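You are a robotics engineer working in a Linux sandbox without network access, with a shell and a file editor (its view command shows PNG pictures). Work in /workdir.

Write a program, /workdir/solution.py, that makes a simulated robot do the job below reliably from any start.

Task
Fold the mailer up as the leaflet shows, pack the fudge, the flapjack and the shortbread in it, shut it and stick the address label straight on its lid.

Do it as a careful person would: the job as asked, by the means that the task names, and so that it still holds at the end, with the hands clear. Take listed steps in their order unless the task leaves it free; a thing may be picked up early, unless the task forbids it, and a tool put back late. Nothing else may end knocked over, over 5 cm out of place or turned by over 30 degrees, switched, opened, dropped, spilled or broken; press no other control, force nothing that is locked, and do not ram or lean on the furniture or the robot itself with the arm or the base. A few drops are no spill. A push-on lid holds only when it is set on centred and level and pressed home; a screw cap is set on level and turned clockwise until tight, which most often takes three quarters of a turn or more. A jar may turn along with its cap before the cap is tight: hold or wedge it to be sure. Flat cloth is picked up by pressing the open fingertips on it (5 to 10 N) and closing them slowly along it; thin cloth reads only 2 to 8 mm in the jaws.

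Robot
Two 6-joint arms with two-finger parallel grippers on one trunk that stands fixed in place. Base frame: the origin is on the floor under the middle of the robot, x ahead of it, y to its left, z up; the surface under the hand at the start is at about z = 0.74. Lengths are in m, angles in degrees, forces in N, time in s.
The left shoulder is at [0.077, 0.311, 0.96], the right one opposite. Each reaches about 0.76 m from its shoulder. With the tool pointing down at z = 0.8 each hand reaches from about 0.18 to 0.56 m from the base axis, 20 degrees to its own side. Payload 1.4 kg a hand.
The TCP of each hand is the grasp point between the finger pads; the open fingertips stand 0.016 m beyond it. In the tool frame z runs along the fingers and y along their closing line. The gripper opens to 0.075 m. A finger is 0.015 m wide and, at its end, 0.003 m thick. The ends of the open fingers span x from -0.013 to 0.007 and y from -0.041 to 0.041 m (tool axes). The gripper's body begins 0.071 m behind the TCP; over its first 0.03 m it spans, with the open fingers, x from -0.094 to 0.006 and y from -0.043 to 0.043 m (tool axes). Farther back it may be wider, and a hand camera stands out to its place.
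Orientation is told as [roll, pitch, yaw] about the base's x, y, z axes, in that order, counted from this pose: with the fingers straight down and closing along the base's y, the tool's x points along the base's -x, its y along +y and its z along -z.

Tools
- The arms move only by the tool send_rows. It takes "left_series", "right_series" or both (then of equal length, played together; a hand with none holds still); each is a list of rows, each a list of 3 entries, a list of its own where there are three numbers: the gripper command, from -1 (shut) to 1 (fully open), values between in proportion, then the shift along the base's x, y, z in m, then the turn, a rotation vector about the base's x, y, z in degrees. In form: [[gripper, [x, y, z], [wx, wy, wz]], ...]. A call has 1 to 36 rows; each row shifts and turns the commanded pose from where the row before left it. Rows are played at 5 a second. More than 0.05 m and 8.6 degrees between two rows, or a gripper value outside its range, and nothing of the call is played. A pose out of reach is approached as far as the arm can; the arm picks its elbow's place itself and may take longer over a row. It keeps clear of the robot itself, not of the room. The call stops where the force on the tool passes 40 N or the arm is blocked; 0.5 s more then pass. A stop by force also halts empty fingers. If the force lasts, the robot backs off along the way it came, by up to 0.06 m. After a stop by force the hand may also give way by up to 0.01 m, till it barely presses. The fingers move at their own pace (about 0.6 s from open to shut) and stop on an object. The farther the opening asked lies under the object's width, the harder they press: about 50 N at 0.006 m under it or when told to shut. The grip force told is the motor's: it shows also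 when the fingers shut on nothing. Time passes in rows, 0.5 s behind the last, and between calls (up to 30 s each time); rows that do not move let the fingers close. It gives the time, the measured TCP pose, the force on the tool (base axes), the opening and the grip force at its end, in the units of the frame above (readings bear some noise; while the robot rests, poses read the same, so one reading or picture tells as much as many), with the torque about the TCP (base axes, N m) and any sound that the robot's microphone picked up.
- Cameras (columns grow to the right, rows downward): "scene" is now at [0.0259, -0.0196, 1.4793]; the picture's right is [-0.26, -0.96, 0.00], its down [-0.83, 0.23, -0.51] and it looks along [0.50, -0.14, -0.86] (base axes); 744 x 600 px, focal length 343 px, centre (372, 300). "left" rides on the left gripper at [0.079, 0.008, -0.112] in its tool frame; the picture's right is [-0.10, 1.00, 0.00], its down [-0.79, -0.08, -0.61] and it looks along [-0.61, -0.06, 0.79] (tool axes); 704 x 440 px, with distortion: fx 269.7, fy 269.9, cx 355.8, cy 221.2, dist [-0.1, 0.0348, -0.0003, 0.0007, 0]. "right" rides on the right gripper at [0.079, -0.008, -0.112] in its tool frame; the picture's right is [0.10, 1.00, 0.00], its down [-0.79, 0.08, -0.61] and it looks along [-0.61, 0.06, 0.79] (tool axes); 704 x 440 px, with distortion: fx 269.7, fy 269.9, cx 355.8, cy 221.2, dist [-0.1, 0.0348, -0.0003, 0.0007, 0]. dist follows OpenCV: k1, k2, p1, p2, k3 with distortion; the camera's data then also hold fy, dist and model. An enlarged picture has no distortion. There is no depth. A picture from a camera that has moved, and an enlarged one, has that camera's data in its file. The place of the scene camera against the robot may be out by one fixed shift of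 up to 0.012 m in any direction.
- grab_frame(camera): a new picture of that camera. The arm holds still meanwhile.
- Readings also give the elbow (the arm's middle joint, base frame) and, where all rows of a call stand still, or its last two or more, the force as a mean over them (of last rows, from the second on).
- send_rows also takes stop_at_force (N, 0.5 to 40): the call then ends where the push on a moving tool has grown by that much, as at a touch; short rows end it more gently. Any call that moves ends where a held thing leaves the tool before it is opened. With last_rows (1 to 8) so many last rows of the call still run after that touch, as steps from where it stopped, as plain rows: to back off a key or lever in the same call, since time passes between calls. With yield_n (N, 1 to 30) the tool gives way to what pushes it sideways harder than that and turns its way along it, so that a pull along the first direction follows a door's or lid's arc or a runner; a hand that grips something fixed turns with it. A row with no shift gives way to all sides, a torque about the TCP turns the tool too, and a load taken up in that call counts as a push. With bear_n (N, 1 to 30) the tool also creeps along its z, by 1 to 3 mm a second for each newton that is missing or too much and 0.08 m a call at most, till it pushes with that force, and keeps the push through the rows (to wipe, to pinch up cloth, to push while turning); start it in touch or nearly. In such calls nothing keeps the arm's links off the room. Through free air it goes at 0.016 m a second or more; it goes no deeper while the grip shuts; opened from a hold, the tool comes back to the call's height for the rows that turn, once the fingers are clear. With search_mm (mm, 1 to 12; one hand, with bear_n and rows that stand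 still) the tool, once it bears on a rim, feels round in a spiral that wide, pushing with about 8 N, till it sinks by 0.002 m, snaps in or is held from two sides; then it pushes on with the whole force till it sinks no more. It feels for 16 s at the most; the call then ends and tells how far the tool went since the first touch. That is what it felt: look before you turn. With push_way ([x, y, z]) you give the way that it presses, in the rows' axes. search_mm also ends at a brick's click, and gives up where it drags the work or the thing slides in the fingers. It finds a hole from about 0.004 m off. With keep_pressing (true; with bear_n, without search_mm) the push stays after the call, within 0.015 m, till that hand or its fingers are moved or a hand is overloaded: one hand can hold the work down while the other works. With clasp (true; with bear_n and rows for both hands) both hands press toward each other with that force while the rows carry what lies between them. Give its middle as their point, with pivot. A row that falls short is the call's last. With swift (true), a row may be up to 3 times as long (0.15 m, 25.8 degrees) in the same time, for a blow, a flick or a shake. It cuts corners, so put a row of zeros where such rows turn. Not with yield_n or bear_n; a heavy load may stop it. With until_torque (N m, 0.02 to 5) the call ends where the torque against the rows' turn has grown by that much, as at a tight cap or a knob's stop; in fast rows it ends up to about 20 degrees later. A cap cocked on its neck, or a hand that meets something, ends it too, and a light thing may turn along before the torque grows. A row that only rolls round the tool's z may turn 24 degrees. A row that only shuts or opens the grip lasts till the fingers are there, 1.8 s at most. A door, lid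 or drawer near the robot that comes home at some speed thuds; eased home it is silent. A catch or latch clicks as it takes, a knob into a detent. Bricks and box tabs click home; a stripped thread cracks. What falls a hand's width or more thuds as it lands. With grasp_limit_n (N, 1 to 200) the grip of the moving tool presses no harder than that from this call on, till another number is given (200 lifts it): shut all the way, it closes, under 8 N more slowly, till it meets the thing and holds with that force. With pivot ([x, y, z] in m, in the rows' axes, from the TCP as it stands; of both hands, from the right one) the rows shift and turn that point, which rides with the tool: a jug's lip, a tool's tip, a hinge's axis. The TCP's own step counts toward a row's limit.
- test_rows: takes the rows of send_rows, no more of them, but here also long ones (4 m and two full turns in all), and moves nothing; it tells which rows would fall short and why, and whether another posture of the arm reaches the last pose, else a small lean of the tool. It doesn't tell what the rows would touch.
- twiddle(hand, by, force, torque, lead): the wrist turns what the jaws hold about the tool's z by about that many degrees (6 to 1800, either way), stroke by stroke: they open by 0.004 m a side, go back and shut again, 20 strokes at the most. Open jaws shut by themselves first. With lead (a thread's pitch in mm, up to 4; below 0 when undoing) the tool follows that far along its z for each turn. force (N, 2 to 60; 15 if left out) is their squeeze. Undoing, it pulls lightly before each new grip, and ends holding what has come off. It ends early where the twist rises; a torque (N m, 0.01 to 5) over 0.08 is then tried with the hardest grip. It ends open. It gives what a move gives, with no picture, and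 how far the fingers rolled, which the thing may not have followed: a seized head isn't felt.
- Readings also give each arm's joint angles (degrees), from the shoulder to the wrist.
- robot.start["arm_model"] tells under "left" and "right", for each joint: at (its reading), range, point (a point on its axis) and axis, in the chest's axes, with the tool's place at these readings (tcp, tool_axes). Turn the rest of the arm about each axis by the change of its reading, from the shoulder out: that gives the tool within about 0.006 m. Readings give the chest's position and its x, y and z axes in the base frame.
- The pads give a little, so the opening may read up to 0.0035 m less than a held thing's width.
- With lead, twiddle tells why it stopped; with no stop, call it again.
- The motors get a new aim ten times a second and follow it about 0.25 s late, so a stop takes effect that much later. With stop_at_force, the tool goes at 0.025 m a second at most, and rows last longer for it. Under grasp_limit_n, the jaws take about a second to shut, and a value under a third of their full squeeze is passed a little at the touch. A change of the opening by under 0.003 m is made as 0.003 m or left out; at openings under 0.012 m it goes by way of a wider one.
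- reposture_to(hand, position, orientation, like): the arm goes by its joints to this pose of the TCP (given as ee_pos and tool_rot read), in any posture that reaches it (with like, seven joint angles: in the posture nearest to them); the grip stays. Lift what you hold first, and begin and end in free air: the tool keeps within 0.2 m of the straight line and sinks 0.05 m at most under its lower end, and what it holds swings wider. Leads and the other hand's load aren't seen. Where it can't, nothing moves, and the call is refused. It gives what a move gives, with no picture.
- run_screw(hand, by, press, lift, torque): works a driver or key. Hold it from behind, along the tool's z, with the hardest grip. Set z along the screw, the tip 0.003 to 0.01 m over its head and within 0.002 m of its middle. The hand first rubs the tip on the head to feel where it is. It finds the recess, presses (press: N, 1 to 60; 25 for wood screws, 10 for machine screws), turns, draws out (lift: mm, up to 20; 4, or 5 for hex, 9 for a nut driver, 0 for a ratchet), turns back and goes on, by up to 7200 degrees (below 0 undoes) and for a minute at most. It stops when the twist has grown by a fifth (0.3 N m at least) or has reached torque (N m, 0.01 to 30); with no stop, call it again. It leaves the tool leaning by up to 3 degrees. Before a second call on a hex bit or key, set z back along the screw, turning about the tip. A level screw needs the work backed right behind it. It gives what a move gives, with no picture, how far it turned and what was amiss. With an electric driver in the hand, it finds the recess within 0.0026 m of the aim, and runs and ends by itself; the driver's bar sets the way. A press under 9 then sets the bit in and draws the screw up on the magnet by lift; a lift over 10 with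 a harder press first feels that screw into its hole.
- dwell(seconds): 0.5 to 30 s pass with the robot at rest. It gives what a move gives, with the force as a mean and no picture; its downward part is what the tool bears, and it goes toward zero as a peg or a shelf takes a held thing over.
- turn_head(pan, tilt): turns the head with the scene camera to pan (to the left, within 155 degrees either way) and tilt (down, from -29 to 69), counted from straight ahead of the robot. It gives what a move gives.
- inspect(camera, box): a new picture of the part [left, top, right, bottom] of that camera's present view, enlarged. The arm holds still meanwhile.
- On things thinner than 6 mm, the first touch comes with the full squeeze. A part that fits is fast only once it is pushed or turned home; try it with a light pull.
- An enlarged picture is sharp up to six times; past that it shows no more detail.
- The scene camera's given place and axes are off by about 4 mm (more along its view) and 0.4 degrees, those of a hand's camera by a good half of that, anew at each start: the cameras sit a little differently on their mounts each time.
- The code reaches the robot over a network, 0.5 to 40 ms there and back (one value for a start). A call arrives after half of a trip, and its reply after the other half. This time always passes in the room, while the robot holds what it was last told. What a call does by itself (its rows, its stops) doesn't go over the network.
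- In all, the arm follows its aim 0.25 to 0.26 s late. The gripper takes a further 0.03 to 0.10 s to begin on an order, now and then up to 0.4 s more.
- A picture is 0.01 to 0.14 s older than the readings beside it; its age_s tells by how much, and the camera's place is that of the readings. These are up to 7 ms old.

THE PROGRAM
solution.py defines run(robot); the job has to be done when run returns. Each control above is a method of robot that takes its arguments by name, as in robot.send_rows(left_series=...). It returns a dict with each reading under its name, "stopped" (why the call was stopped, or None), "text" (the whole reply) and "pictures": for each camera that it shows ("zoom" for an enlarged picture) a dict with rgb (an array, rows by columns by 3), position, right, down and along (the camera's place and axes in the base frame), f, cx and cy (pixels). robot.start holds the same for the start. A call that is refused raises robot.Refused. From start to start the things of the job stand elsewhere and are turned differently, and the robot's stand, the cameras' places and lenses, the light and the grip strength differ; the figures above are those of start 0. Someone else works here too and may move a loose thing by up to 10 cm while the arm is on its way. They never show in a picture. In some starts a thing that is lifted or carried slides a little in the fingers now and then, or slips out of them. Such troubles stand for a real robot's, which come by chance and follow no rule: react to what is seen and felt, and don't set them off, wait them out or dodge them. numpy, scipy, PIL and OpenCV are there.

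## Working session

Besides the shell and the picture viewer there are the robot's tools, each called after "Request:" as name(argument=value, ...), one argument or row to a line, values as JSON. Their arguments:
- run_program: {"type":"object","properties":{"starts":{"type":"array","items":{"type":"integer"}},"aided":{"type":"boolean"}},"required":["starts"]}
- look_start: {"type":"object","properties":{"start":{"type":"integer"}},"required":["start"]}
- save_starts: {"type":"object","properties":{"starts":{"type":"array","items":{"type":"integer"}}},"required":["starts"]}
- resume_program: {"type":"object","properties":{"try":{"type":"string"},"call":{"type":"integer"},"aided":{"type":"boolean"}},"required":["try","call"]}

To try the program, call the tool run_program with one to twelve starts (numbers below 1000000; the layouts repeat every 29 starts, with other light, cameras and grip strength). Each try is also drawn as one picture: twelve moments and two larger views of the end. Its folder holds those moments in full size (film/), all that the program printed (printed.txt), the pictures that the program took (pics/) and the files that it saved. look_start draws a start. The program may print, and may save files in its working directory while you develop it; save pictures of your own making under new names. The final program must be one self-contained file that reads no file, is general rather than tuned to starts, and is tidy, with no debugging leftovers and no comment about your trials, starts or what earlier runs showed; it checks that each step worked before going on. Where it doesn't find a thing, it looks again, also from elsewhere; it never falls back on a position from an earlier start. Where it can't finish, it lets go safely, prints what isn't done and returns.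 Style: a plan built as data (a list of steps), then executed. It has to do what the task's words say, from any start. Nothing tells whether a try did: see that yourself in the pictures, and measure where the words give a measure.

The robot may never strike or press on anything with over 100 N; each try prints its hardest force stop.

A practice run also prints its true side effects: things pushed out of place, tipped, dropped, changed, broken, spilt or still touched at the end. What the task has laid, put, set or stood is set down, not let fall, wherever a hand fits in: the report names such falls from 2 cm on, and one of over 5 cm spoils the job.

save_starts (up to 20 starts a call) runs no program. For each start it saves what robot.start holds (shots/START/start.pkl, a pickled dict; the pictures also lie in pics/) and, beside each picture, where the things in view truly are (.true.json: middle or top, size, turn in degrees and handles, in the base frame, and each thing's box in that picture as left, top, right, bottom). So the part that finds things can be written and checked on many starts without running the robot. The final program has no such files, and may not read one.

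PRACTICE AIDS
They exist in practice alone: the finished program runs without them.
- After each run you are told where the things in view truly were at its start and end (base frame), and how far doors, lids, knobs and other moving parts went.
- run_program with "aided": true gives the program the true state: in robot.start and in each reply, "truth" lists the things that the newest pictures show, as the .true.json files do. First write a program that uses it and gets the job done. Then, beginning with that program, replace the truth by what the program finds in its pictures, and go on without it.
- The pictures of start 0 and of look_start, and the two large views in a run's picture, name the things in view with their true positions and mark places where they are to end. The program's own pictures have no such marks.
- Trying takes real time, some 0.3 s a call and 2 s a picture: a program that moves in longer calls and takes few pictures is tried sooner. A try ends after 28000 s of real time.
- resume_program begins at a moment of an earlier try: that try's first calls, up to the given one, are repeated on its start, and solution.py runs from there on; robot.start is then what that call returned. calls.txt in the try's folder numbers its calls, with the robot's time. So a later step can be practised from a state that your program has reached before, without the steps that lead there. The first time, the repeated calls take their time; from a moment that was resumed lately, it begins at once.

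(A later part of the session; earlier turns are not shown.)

View /workdir/pics/leaf.png

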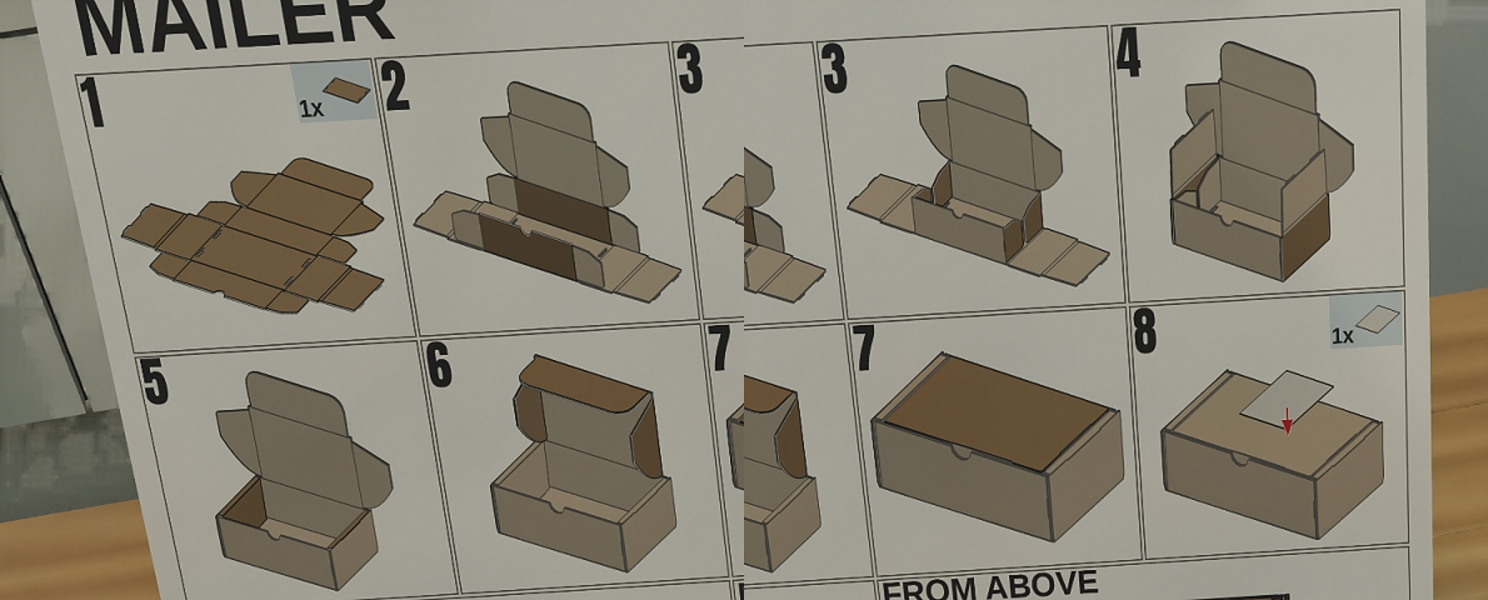

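View /workdir/pics/all.png

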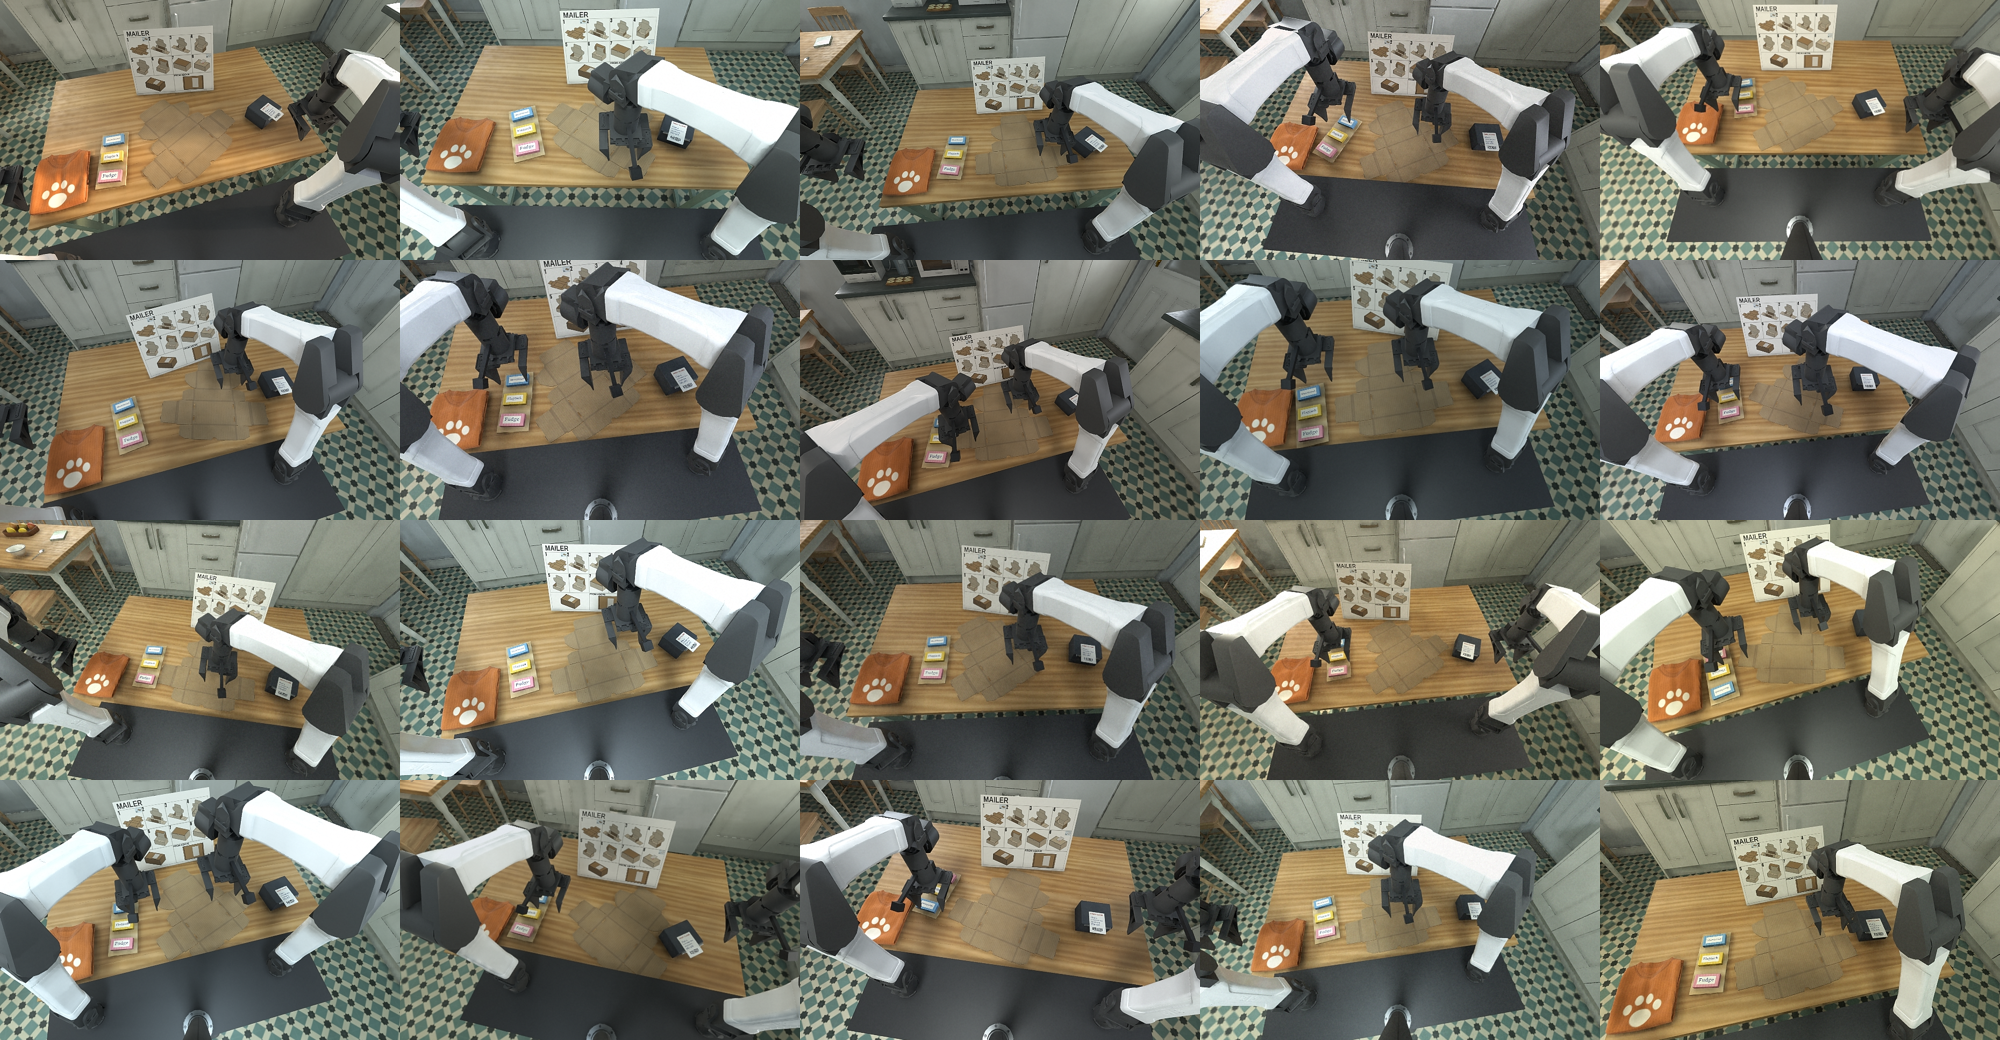

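```bash
cd /workdir; cat > geo.py <<'EOF'
import json,pickle,numpy as np,collections
acc=collections.defaultdict(list)
for s in range(20):
    T={}
    for c in ('scene','left','right'):
        for x in json.load(open(f'shots/{s}/pics/000_{c}.true.json'))['things']: T.setdefault(x['name'],x)
    m=T['mailer']; a=np.radians(m['yaw']); R=np.array([[np.cos(a),-np.sin(a),0],[np.sin(a),np.cos(a),0],[0,0,1]]); c=np.array(m['centre'])
    for n,x in T.items():
        if n.startswith('mailer ') and 'pivot' in x:
            acc[n].append(np.r_[(np.array(x['centre'])-c)@R,(np.array(x['pivot'])-c)@R,np.array(x['axis'])@R,(np.array(x.get('handles',[c])[0])-c)@R,x['shut_open'],x['now']])
    o=[]
    for n in ('fudge','flapjack','shortbread','label feeder','address label','home bakes board','orange t-shirt'):
        if n in T: o.append('%s %s %s'%(n[:5],np.round(((np.array(T[n]['centre'])-c)@R)[:2],2),T[n].get('yaw')))
    print(s,' '.join(o), set(T)-set(acc)-{'fudge','flapjack','shortbread','label feeder','address label','home bakes board','orange t-shirt','mailer','mailer inside'})
np.set_printoptions(precision=4,suppress=True,linewidth=200)
for n,v in acc.items():
    v=np.array(v); print(n,len(v),v.mean(0))
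EOF
python3 geo.py
```

```text
0 fudge [-0.35  0.12] -99.0 flapj [-0.3   0.19] -96.0 short [-0.25  0.26] -93.0 label [ 0.35 -0.13] -63.0 addre [ 0.35 -0.16] -63.0 home  [-0.3   0.19] -96.0 orang [-0.5   0.24] None set()
1 fudge [-0.2  -0.21] -75.0 flapj [-0.26 -0.15] -72.0 short [-0.33 -0.1 ] -69.0 addre [0.27 0.15] -111.0 home  [-0.26 -0.15] -72.0 orang [-0.43 -0.34] None set()
2 fudge [-0.37 -0.02] -101.0 flapj [-0.35  0.06] -98.0 short [-0.34  0.15] -95.0 addre [0.36 0.01] -57.0 orang [-0.56 -0.  ] None set()
3 fudge [-0.37  0.16] -116.0 flapj [-0.31  0.21] -113.0 short [-0.24  0.27] -110.0 addre [ 0.34 -0.13] -89.0 set()
4 fudge [-0.22  0.19] -84.0 flapj [-0.19  0.28] -81.0 short [-0.16  0.36] -78.0 label [ 0.35 -0.11] -72.0 addre [ 0.34 -0.15] -72.0 home  [-0.19  0.28] -81.0 orang [-0.46  0.23] None set()
5 fudge [-0.35 -0.14] -85.0 flapj [-0.38 -0.06] -82.0 short [-0.42  0.02] -79.0 addre [0.31 0.11] -90.0 orang [-0.55 -0.22] None set()
6 fudge [-0.31  0.1 ] -96.0 flapj [-0.26  0.17] -93.0 short [-0.21  0.24] -90.0 addre [ 0.29 -0.18] -74.0 home  [-0.26  0.17] -93.0 set()
7 fudge [-0.33 -0.08] -107.0 flapj [-0.31  0.  ] -104.0 short [-0.3   0.09] -101.0 addre [0.41 0.07] -72.0 set()
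8 fudge [-0.33 -0.09] -86.0 flapj [-0.34 -0.  ] -83.0 short [-0.34  0.09] -80.0 addre [ 0.39 -0.01] -64.0 set()
9 fudge [-0.28 -0.16] -83.0 flapj [-0.33 -0.08] -80.0 short [-0.38 -0.01] -77.0 addre [0.32 0.2 ] -96.0 home  [-0.33 -0.08] -80.0 set()
10 fudge [-0.3  -0.05] -92.0 flapj [-0.31  0.04] -89.0 short [-0.32  0.12] -86.0 addre [0.35 0.  ] -107.0 orang [-0.53 -0.07] None set()
11 fudge [-0.36  0.02] -86.0 flapj [-0.36  0.11] -83.0 short [-0.37  0.2 ] -80.0 addre [ 0.39 -0.01] -59.0 orang [-0.57  0.03] None set()
12 fudge [-0.29  0.13] -93.0 flapj [-0.24  0.2 ] -90.0 short [-0.2   0.27] -87.0 addre [ 0.31 -0.2 ] -103.0 orang [-0.48  0.23] None set()
13 fudge [-0.34  0.16] -87.0 flapj [-0.31  0.24] -84.0 short [-0.27  0.32] -81.0 label [ 0.29 -0.13] -116.0 addre [ 0.25 -0.15] -116.0 home  [-0.31  0.24] -84.0 set()
14 fudge [-0.34 -0.01] 91.0 flapj [-0.31 -0.09] 94.0 short [-0.28 -0.17] 97.0 addre [0.37 0.13] -102.0 set()
15 fudge [-0.36  0.12] -99.0 flapj [-0.32  0.19] -96.0 short [-0.28  0.27] -93.0 addre [ 0.32 -0.14] -80.0 home  [-0.32  0.19] -96.0 set()
16 fudge [-0.33 -0.25] -94.0 flapj [-0.37 -0.17] -91.0 short [-0.41 -0.09] -88.0 label [0.22 0.16] -55.0 addre [0.25 0.15] -55.0 home  [-0.37 -0.17] -91.0 set()
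17 fudge [-0.35  0.13] 74.0 flapj [-0.35  0.04] 77.0 short [-0.34 -0.04] 80.0 label [0.34 0.16] -91.0 addre [0.35 0.13] -91.0 home  [-0.35  0.04] 77.0 set()
18 fudge [-0.33  0.02] -84.0 flapj [-0.34  0.11] -81.0 short [-0.34  0.2 ] -78.0 addre [ 0.39 -0.06] -97.0 orang [-0.55  0.01] None set()
19 fudge [-0.34  0.  ] -100.0 flapj [-0.32  0.09] -97.0 short [-0.31  0.17] -94.0 label [0.34 0.04] -95.0 addre [0.34 0.  ] -95.0 orang [-0.55  0.02] None set()
mailer right front ear 17 [ 0.1226 -0.0948  0.      0.0949 -0.0969  0.      0.0004 -1.0011  0.      0.1444 -0.0907  0.     90.      0.      0.    ]
mailer front wall 18 [-0.0001 -0.0956  0.      0.     -0.0613  0.     -1.0013 -0.0009  0.      0.      0.      0.     90.      0.      0.    ]
mailer right inner wall 16 [ 0.2082 -0.0001  0.      0.1743 -0.0001  0.     -0.0001 -1.0014  0.      0.2344 -0.0001  0.     90.      0.      0.    ]
mailer right wall top 15 [ 0.171  -0.0002  0.      0.1673 -0.      0.      0.0005 -1.0007  0.      0.      0.      0.     90.      0.      0.    ]
mailer right outer wall 15 [ 0.1331 -0.0001  0.      0.0983 -0.      0.      0.0007 -1.0008  0.      0.      0.      0.     90.      0.      0.    ]
mailer left inner wall 11 [-0.2081  0.0002  0.     -0.1741  0.0003  0.     -0.0013  1.0007  0.     -0.2346  0.0003  0.     90.      0.      0.    ]
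mailer right back ear 11 [ 0.1226  0.0947  0.      0.095   0.0969  0.      0.0019 -1.0009  0.      0.1444  0.091   0.     90.      0.      0.    ]
mailer back wall 14 [ 0.0001  0.0962  0.     -0.      0.0614  0.      1.001   0.0015  0.      0.      0.      0.     90.      0.      0.    ]
mailer left front ear 16 [-0.1228 -0.0943  0.     -0.095  -0.0965  0.      0.001   1.0014  0.     -0.1445 -0.0903  0.     90.      0.      0.    ]
mailer left outer wall 17 [-0.133   0.0003  0.     -0.0983  0.0003  0.     -0.      1.001   0.      0.      0.      0.     90.      0.      0.    ]
mailer left wall top 12 [-0.1709  0.0003  0.     -0.1673  0.0004  0.     -0.0001  1.0014  0.      0.      0.      0.     90.      0.      0.    ]
mailer left back ear 5 [-0.1228  0.095   0.     -0.0949  0.0971  0.     -0.0013  1.0029  0.     -0.1447  0.091   0.     90.      0.      0.    ]
mailer left lid wing 4 [-0.1132  0.1909  0.     -0.0871  0.189   0.     -0.0017  1.0026  0.     -0.1395  0.2033  0.     90.      0.      0.    ]
mailer lid 1 [-0.0005  0.1902  0.     -0.0001  0.131   0.      0.9972  0.0051  0.      0.      0.      0.     90.      0.      0.    ]
mailer right lid wing 2 [ 0.1123  0.1917  0.      0.0865  0.1891  0.      0.0072 -1.0042  0.      0.1385  0.204   0.     90.      0.      0.    ]
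```

Request:
look_start(
  start=17,
)

```text
clock: 0.0
left_ee_pos: [0.2965, 0.2637, 0.9564]
left_tool_rot: [-0.7, -1.1, 0.0]
left_force: [0.3, 0.8, 0.0]
left_ft_torque: [0.02, -0.02, 0.01]
left_gripper_width: 0.0751
left_grasp_force: 0.0
left_joint angles: [7.0, 1.4, 0.0, 108.3, 69.0, 89.4, 7.0]
left_elbow: [0.0871, 0.2969, 1.2239]
right_ee_pos: [0.2969, -0.4001, 0.9541]
right_tool_rot: [-1.0, 0.7, -0.1]
right_force: [-0.7, -0.6, -0.9]
right_ft_torque: [-0.01, 0.01, 0.0]
right_gripper_width: 0.0751
right_grasp_force: 0.1
right_joint angles: [-18.9, 6.4, 0.0, 103.9, 70.1, 91.2, -18.9]
right_elbow: [0.1058, -0.3161, 1.222]
chest position: [0.0, -0.0001, 0.9601]
chest axes: [[1.0, -0.0004, 0.0], [0.0004, 1.0, 0.0], [0.0, 0.0, 1.0]]
head pan, tilt: [7.9, 63.9]
pictures: runs/003_start17/pics/000_scene.png, runs/003_start17/pics/000_right.png, runs/003_start17/pics/000_left.png
```

View /workdir/runs/003_start17/pics/000_scene.png

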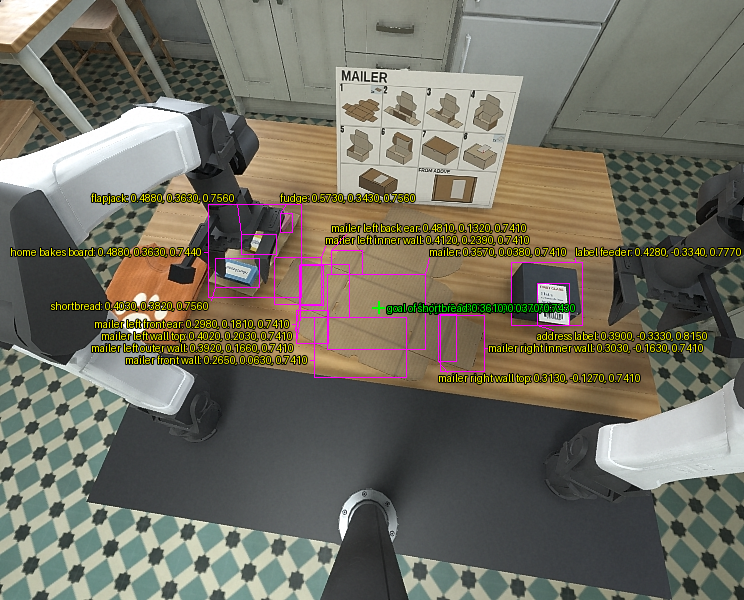

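```bash
cd /workdir; cat > rect.py <<'EOF'
import json,numpy as np,cv2,sys
def load(p):
    c=json.load(open(p+'.json')); c['rgb']=cv2.imread(p+'.png')[...,::-1].copy(); return c
def proj(c,P):
    d=np.asarray(P,float)-np.array(c['position']); z=d@np.array(c['along']); x=d@np.array(c['right'])/z; y=d@np.array(c['down'])/z
    if c.get('dist') is not None:
        k1,k2,p1,p2,k3=c['dist']; r2=x*x+y*y; s=1+k1*r2+k2*r2*r2+k3*r2**3
        x,y=x*s+2*p1*x*y+p2*(r2+2*x*x),y*s+p1*(r2+2*y*y)+2*p2*x*y
    return np.stack([c['cx']+c['f']*x,c['cy']+c.get('fy',c['f'])*y],-1)
def rect(c,o,yaw,xr,yr,res):
    a=np.radians(yaw); ex=np.array([np.cos(a),np.sin(a),0]); ey=np.array([-np.sin(a),np.cos(a),0])
    X,Y=np.meshgrid(np.arange(xr[0],xr[1],res),np.arange(yr[1],yr[0],-res))
    P=np.array(o)+X[...,None]*ex+Y[...,None]*ey
    uv=proj(c,P).astype(np.float32)-0.5
    return cv2.remap(c['rgb'],uv[...,0],uv[...,1],cv2.INTER_CUBIC)
if __name__=='__main__':
    c=load('runs/002_start0/pics/005_zoom')
    im=rect(c,[0.452,-0.091,0.743],-61,(-.27,.27),(-.16,.34),.0005)
    for x in np.arange(-.25,.26,.05):
        u=int(round((x+.27)/.0005)); cv2.line(im,(u,0),(u,15),(255,0,0)); cv2.putText(im,'%d'%round(x*1000),(u,28),0,.4,(255,0,0))
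    for y in np.arange(-.15,.34,.05):
        u=int(round((.34-y)/.0005)); cv2.line(im,(0,u),(15,u),(255,0,0)); cv2.putText(im,'%d'%round(y*1000),(18,u),0,.4,(255,0,0))
    cv2.imwrite('pics/r.png',im[...,::-1])
EOF
python3 rect.py
```

```text
(no output)
```

View /workdir/pics/r.png

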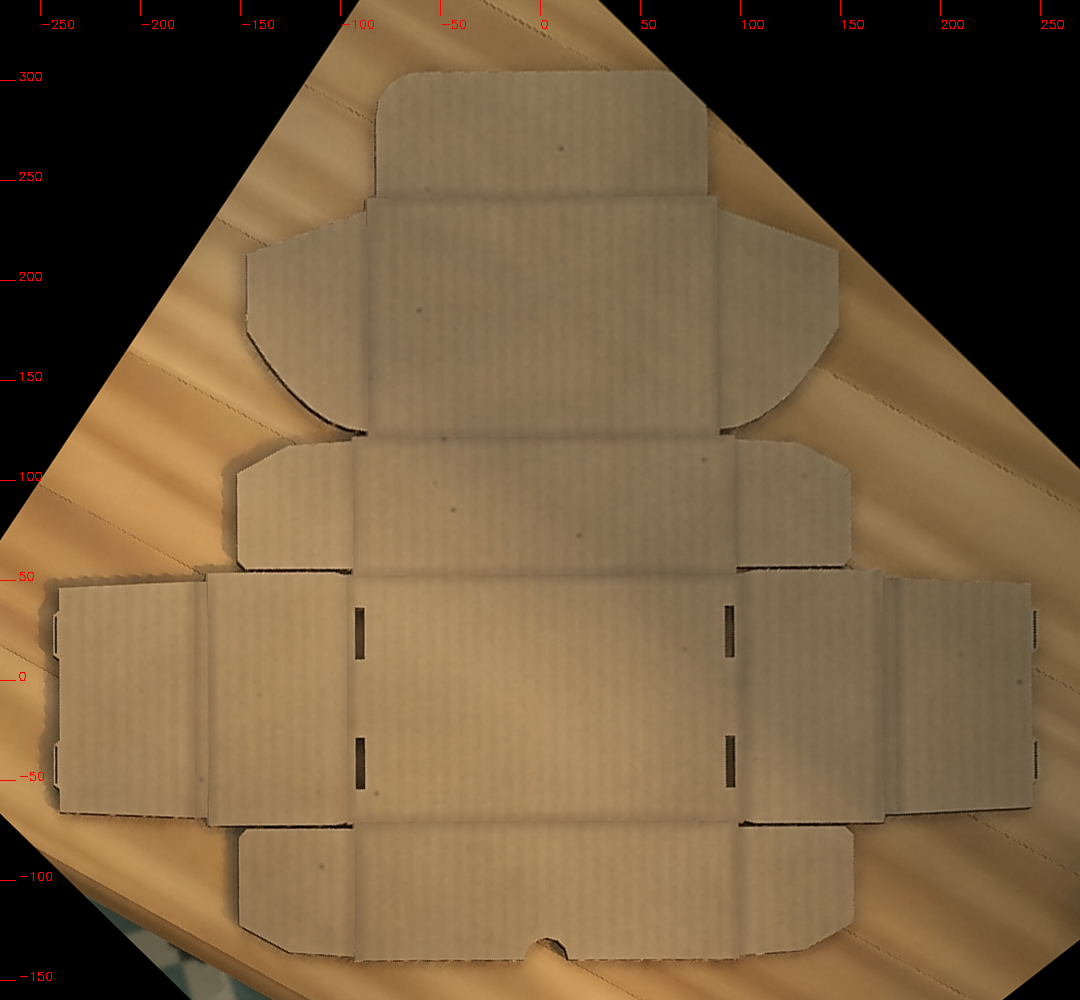

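```bash
cd /workdir
cat > solution.py <<'EOF'
import numpy as np, time
from scipy.spatial.transform import Rotation as Rot
R0=np.diag([-1.,1,-1])
def rot(r): return Rot.from_euler('xyz',r,degrees=True).as_matrix()@R0
def run(robot):
    s = robot.start
    p=np.array(s['right_ee_pos']); R=rot(s['right_tool_rot'])
    def go(p1,R1,g=1):
        nonlocal p,R
        dp=np.array(p1)-p; w=Rot.from_matrix(R1@R.T).as_rotvec(degrees=True)
        n=int(max(np.linalg.norm(dp)/.04,np.linalg.norm(w)/8))+1
        t=time.time()
        r=robot.send_rows(right_series=[[g,list(dp/n),list(w/n)]]*n)
        p=np.array(p1);R=R1
        print('cmd',p1,'got',r['right_ee_pos'],r['right_tool_rot'],r['right_force'],r['right_joint angles'],r['clock'],r['stopped'],list(r['pictures']),round(time.time()-t,2),n)
        return r
    r=go([.35,-.2,.95],rot([0,0,0]))
    print(r['text']); print(r.keys())
    for i in range(3): r=go([.35,-.2,.95],rot([0,0,0]))
    r=go([.35,-.0,1.1],rot([80,0,0]))
    t=time.time(); r=robot.grab_frame(camera='scene'); print(time.time()-t, r.keys(), r['text'])
    robot.inspect(camera='scene',box=[220,120,560,394])
    r=go([.35,-.0,1.1],rot([80,0,0]),-1)
    r=go([.35,-.0,1.1],rot([80,0,0]),-1)
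    robot.grab_frame(camera='right')
    robot.inspect(camera='scene',box=[220,120,560,394])
    r=go([.35,-.0,1.1],Rot.from_euler('y',60,degrees=True).as_matrix()@rot([80,0,0]),-1)
    robot.inspect(camera='scene',box=[220,120,560,394])
    r=go([.35,-.0,1.1],Rot.from_euler('y',-35,degrees=True).as_matrix()@rot([80,0,0]),-1)
    robot.inspect(camera='scene',box=[220,120,560,394])
    r=go([.35,-.0,1.1],Rot.from_euler('y',-35,degrees=True).as_matrix()@rot([80,0,0]),1)
    robot.inspect(camera='scene',box=[220,120,560,394])
    print(robot.test_rows(right_series=[[1,[.5,0,0],[0,0,0]]]))
EOF
```

```text
(no output)
```

Request:
run_program(
  starts=[0],
)

```text
start 0: the program ran to its end; ended at 15 s after 18 calls; force stops 0; side effects: none; picture: runs/004_start0/film.png
truly, at the start (base frame, m): mailer middle [0.452, -0.091, 0.741], turned -61.0 degrees; fudge middle [0.386, 0.269, 0.756], turned -99.0 degrees; mailer inside top [0.456, -0.089, 0.743], turned -61.0 degrees; flapjack middle [0.472, 0.259, 0.756], turned -96.0 degrees; shortbread middle [0.559, 0.25, 0.756], turned -93.0 degrees; address label middle [0.478, -0.478, 0.815], turned -63.0 degrees; orange t-shirt middle [0.421, 0.461, 0.751], its own corners (two of the hem, then the upper outer ends) [[0.54, 0.485, 0.753], [0.538, 0.42, 0.749], [0.452, 0.391, 0.749], [0.453, 0.534, 0.751]], the middle of its top edge [0.546, 0.464, 0.748], 27% lying open; label feeder middle [0.511, -0.46, 0.777], turned -63.0 degrees; mailer right front ear middle [0.43, -0.244, 0.741], turned to -0.0 degrees (shut 90.0, open 0.0); home bakes board middle [0.472, 0.259, 0.744], turned -96.0 degrees; mailer front wall middle [0.369, -0.138, 0.741], turned to 0.0 degrees (shut 90.0, open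 0.0); mailer right inner wall middle [0.554, -0.272, 0.741], turned to 0.0 degrees (shut 90.0, open 0.0); mailer right wall top middle [0.536, -0.24, 0.741], turned to 0.0 degrees (shut 90.0, open 0.0); mailer right outer wall middle [0.517, -0.207, 0.741], turned to 0.0 degrees (shut 90.0, open 0.0); mailer left inner wall middle [0.35, 0.091, 0.741], turned to 0.0 degrees (shut 90.0, open 0.0)
truly, at the end (base frame, m): mailer middle [0.452, -0.091, 0.741], turned -61.0 degrees; fudge middle [0.386, 0.269, 0.756], turned -99.0 degrees; mailer inside top [0.456, -0.089, 0.743], turned -61.0 degrees; flapjack middle [0.472, 0.259, 0.756], turned -96.0 degrees; shortbread middle [0.559, 0.25, 0.756], turned -93.0 degrees; orange t-shirt middle [0.421, 0.461, 0.751], its own corners (two of the hem, then the upper outer ends) [[0.54, 0.485, 0.753], [0.538, 0.42, 0.749], [0.452, 0.391, 0.749], [0.453, 0.534, 0.751]], the middle of its top edge [0.546, 0.464, 0.748], 27% lying open; home bakes board middle [0.472, 0.259, 0.744], turned -96.0 degrees; mailer left outer wall middle [0.387, 0.025, 0.741], turned to 0.0 degrees (shut 90.0, open 0.0); mailer left front ear middle [0.31, -0.03, 0.741], turned to -0.0 degrees (shut 90.0, open 0.0); mailer left wall top middle [0.369, 0.058, 0.741], turned to 0.0 degrees (shut 90.0, open 0.0); mailer left inner wall middle [0.35, 0.091, 0.741], turned to 0.0 degrees (shut 90.0, open 0.0); mailer left back ear middle [0.475, 0.062, 0.741], turned to 0.0 degrees (shut 90.0, open 0.0); mailer front wall middle [0.369, -0.138, 0.741], turned to 0.0 degrees (shut 90.0, open 0.0); mailer back wall middle [0.536, -0.044, 0.741], turned to -0.0 degrees (shut 90.0, open 0.0); mailer left lid wing middle [0.564, 0.101, 0.741], turned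 to 0.0 degrees (shut 90.0, open 0.0); mailer right front ear middle [0.43, -0.244, 0.741], turned to -0.0 degrees (shut 90.0, open 0.0)
truly, parts that move: mailer right front ear turns from 90 (shut) to 0 (open) degrees: -0 at the start, -0 to -0 on the way, -0 at the end; mailer front wall turns from 90 (shut) to 0 (open) degrees: 0 at the start, 0 to 0 on the way, 0 at the end; mailer right inner wall turns from 90 (shut) to 0 (open) degrees: 0 at the start, 0 to 0 on the way, 0 at the end; mailer right wall top turns from 90 (shut) to 0 (open) degrees: 0 at the start, 0 to 0 on the way, 0 at the end; mailer right outer wall turns from 90 (shut) to 0 (open) degrees: 0 at the start, 0 to 0 on the way, 0 at the end; mailer left inner wall turns from 90 (shut) to 0 (open) degrees: 0 at the start, 0 to 0 on the way, 0 at the end; mailer left front ear turns from 90 (shut) to 0 (open) degrees: -0 at the start, -0 to -0 on the way, -0 at the end; mailer left outer wall turns from 90 (shut) to 0 (open) degrees: 0 at the start, 0 to 0 on the way, 0 at the end
les: [16.9, 16.9, 0.0, 92.0, 70.9, 90.0, 16.6]
right_elbow: [0.1529, -0.2722, 1.213]
right joints allow a turn about the tool's z of: [100.0, -140.0]
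chest position: [0.0001, 0.0001, 0.9599]
chest axes: [[1.0, 0.0, 0.0], [0.0, 1.0, 0.0], [0.0, 0.0, 1.0]]
head pan, tilt: [-15.3, 59.0]
dict_keys(['stopped', 'text', 'clock', 'left_ee_pos', 'left_tool_rot', 'left_force', 'left_ft_torque', 'left_gripper_width', 'left_grasp_force', 'left_joint angles', 'left_elbow', 'right_ee_pos', 'right_tool_rot', 'right_force', 'right_ft_torque', 'right_gripper_width', 'right_grasp_force', 'right_joint angles', 'right_elbow', "right joints allow a turn about the tool's z of", 'chest position', 'chest axes', 'head pan, tilt', 'pictures'])
cmd [0.35, -0.2, 0.95] got [0.3506, -0.1987, 0.9495] [0.1, -0.4, 0.3] [-1.6, -1.5, -1.3] [16.9, 16.9, 0.0, 92.0, 70.8, 90.0, 16.5] 2.7 None [] 0.55 1
cmd [0.35, -0.2, 0.95] got [0.3506, -0.1987, 0.9495] [0.1, -0.4, 0.3] [-2.3, -1.9, -0.7] [16.9, 16.9, 0.0, 92.0, 70.8, 90.0, 16.5] 3.4 None [] 0.53 1
cmd [0.35, -0.2, 0.95] got [0.3506, -0.1987, 0.9495] [0.1, -0.4, 0.3] [-2.3, -1.5, -0.8] [16.9, 16.9, 0.0, 92.0, 70.8, 90.0, 16.6] 4.1 None [] 0.59 1
cmd [0.35, -0.0, 1.1] got [0.3525, -0.0002, 1.0979] [79.7, 0.2, -0.3] [5.4, 0.4, 2.3] [22.0, 6.8, 0.0, 111.4, -2.7, 24.4, 66.7] 6.8 None [] 2.36 11
0.9599592685699463 dict_keys(['stopped', 'text', 'taken', 'pictures']) taken
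cmd [0.35, -0.0, 1.1] got [0.3507, -0.0006, 1.098] [79.9, 0.1, -0.1] [0.3, 0.6, -0.4] [22.1, 6.6, 0.0, 111.8, -3.0, 24.2, 66.8] 8.2 None [] 1.4 1
cmd [0.35, -0.0, 1.1] got [0.3507, -0.0006, 1.098] [79.9, 0.1, -0.1] [0.6, 0.1, -1.0] [22.1, 6.6, 0.0, 111.8, -3.0, 24.2, 66.8] 8.9 None [] 0.59 1
cmd [0.35, -0.0, 1.1] got [0.3507, -0.0003, 1.1006] [79.0, 52.5, -0.5] [1.2, -1.1, 4.4] [21.7, 10.9, 0.0, 116.5, -10.9, 15.0, 117.3] 11.1 None [] 1.65 8
cmd [0.35, -0.0, 1.1] got [0.352, -0.0011, 1.0989] [79.6, -42.1, -0.1] [1.8, 0.3, -2.5] [24.0, -1.1, 0.0, 117.4, -11.6, 31.9, 34.9] 14.2 None [] 3.08 12
cmd [0.35, -0.0, 1.1] got [0.352, -0.0016, 1.098] [79.4, -42.0, -0.3] [1.6, 0.6, 0.1] [23.9, -1.2, 0.0, 117.5, -11.5, 32.2, 34.9] 15.3 None [] 0.91 1
{'stopped': None, 'text': 'right hand would fall short: row 1 (row 1: the arm is stretched; short by 0.262 m and 0.0 degrees; no clear posture reaches the last pose from here)', 'right hand would fall short': 'row 1 (row 1: the arm is stretched; short by 0.262 m and 0.0 degrees; no clear posture reaches the last pose from here)', 'pictures': {}}
```

```bash
cd /workdir; ls runs/004_start0/pics/*.png; cat > mont.py <<'EOF'
import sys
from PIL import Image, ImageDraw
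def mont(files,out,cols=3,w=600):
    ims=[Image.open(f).convert('RGB') for f in files]
    h=max(int(i.height*w/i.width) for i in ims)
    rows=(len(ims)+cols-1)//cols
    W=Image.new('RGB',(cols*w,rows*h))
    for k,i in enumerate(ims):
        i=i.resize((w,int(i.height*w/i.width)),Image.LANCZOS); ImageDraw.Draw(i).text((3,3),files[k].split('/')[-1][:-4],fill=(255,255,0))
        W.paste(i,((k%cols)*w,(k//cols)*h))
    W.save(out)
if __name__=='__main__':
    mont(sys.argv[3:],'pics/m.png',int(sys.argv[1]),int(sys.argv[2]))
EOF
python3 mont.py 3 600 runs/004_start0/pics/00[2-9]*.png; cat runs/004_start0/calls.txt | cut -c1-200 | head -5
```

```text
runs/004_start0/pics/000_left.png
runs/004_start0/pics/000_right.png
runs/004_start0/pics/000_scene.png
runs/004_start0/pics/007_scene.png
runs/004_start0/pics/008_zoom.png
runs/004_start0/pics/011_right.png
runs/004_start0/pics/012_zoom.png
runs/004_start0/pics/014_zoom.png
runs/004_start0/pics/017_zoom.png
runs/004_start0/pics/019_zoom.png
1 1.9 s send_rows
2 2.7 s send_rows
3 3.4 s send_rows
4 4.1 s send_rows
5 6.8 s send_rows
```

View /workdir/pics/m.png

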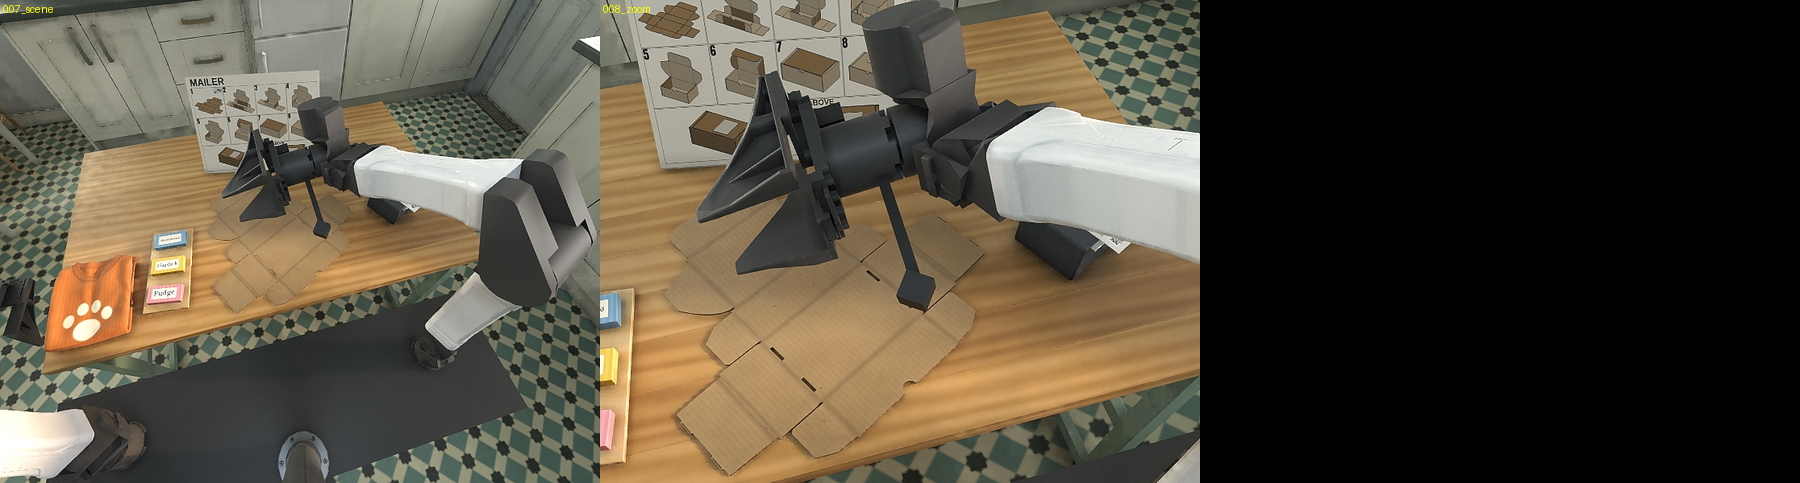

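View /workdir/runs/004_start0/film.png

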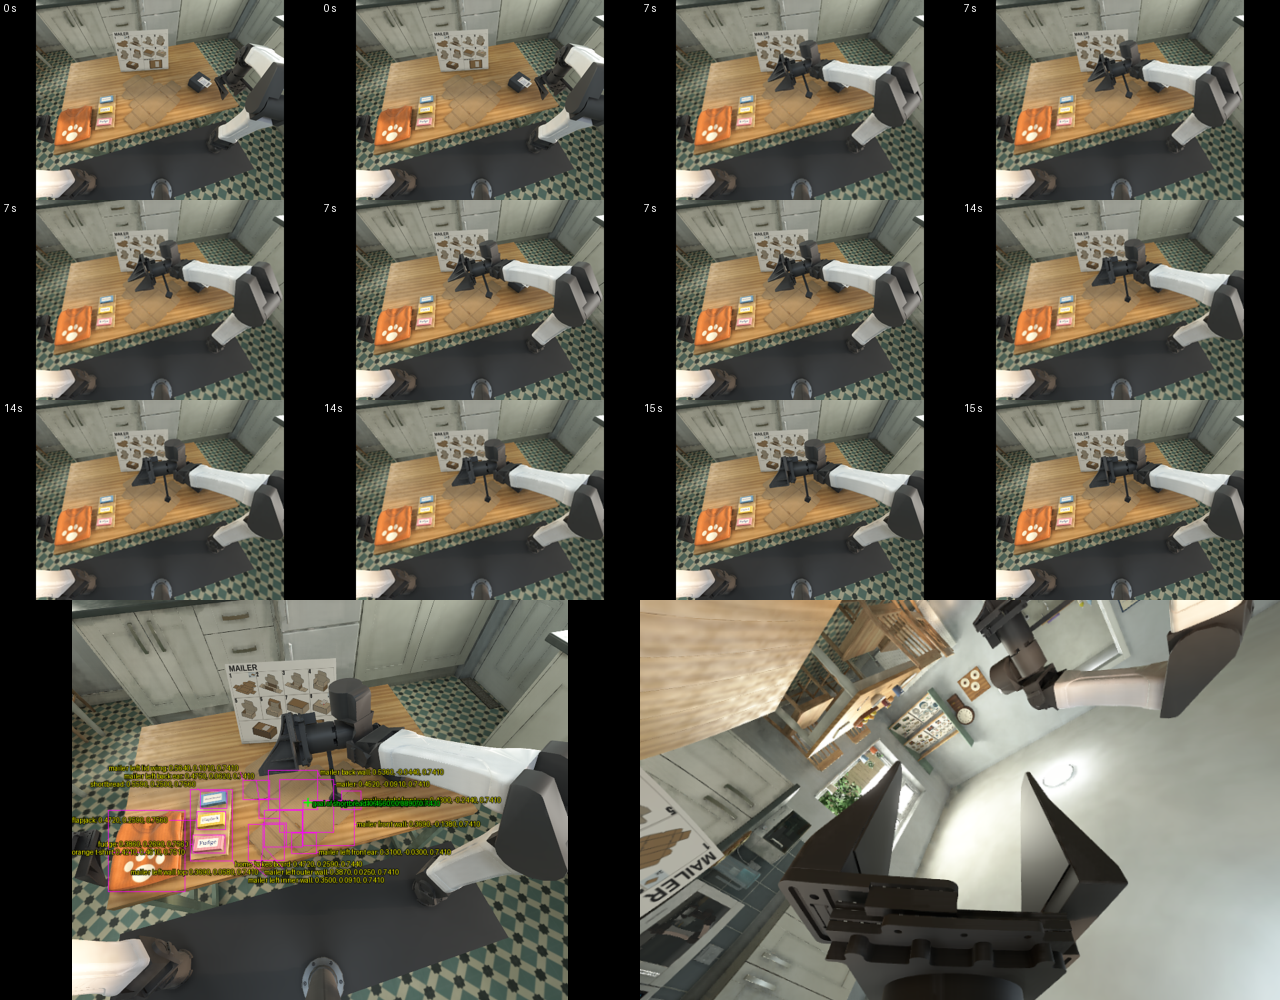

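```bash
cd /workdir; python3 -c "
from PIL import Image
W=Image.new('RGB',(1600,1000))
for k,n in enumerate(['008','012','014','019']):
    W.paste(Image.open(f'runs/004_start0/pics/{n}_zoom.png').crop((80,60,500,400)).resize((617,500),Image.LANCZOS),((k%2)*617,(k//2)*500))
W.paste(Image.open('runs/004_start0/pics/011_right.png').crop((200,120,566,440)),(1234,0))
W.save('pics/m.png')"
```

```text
(no output)
```

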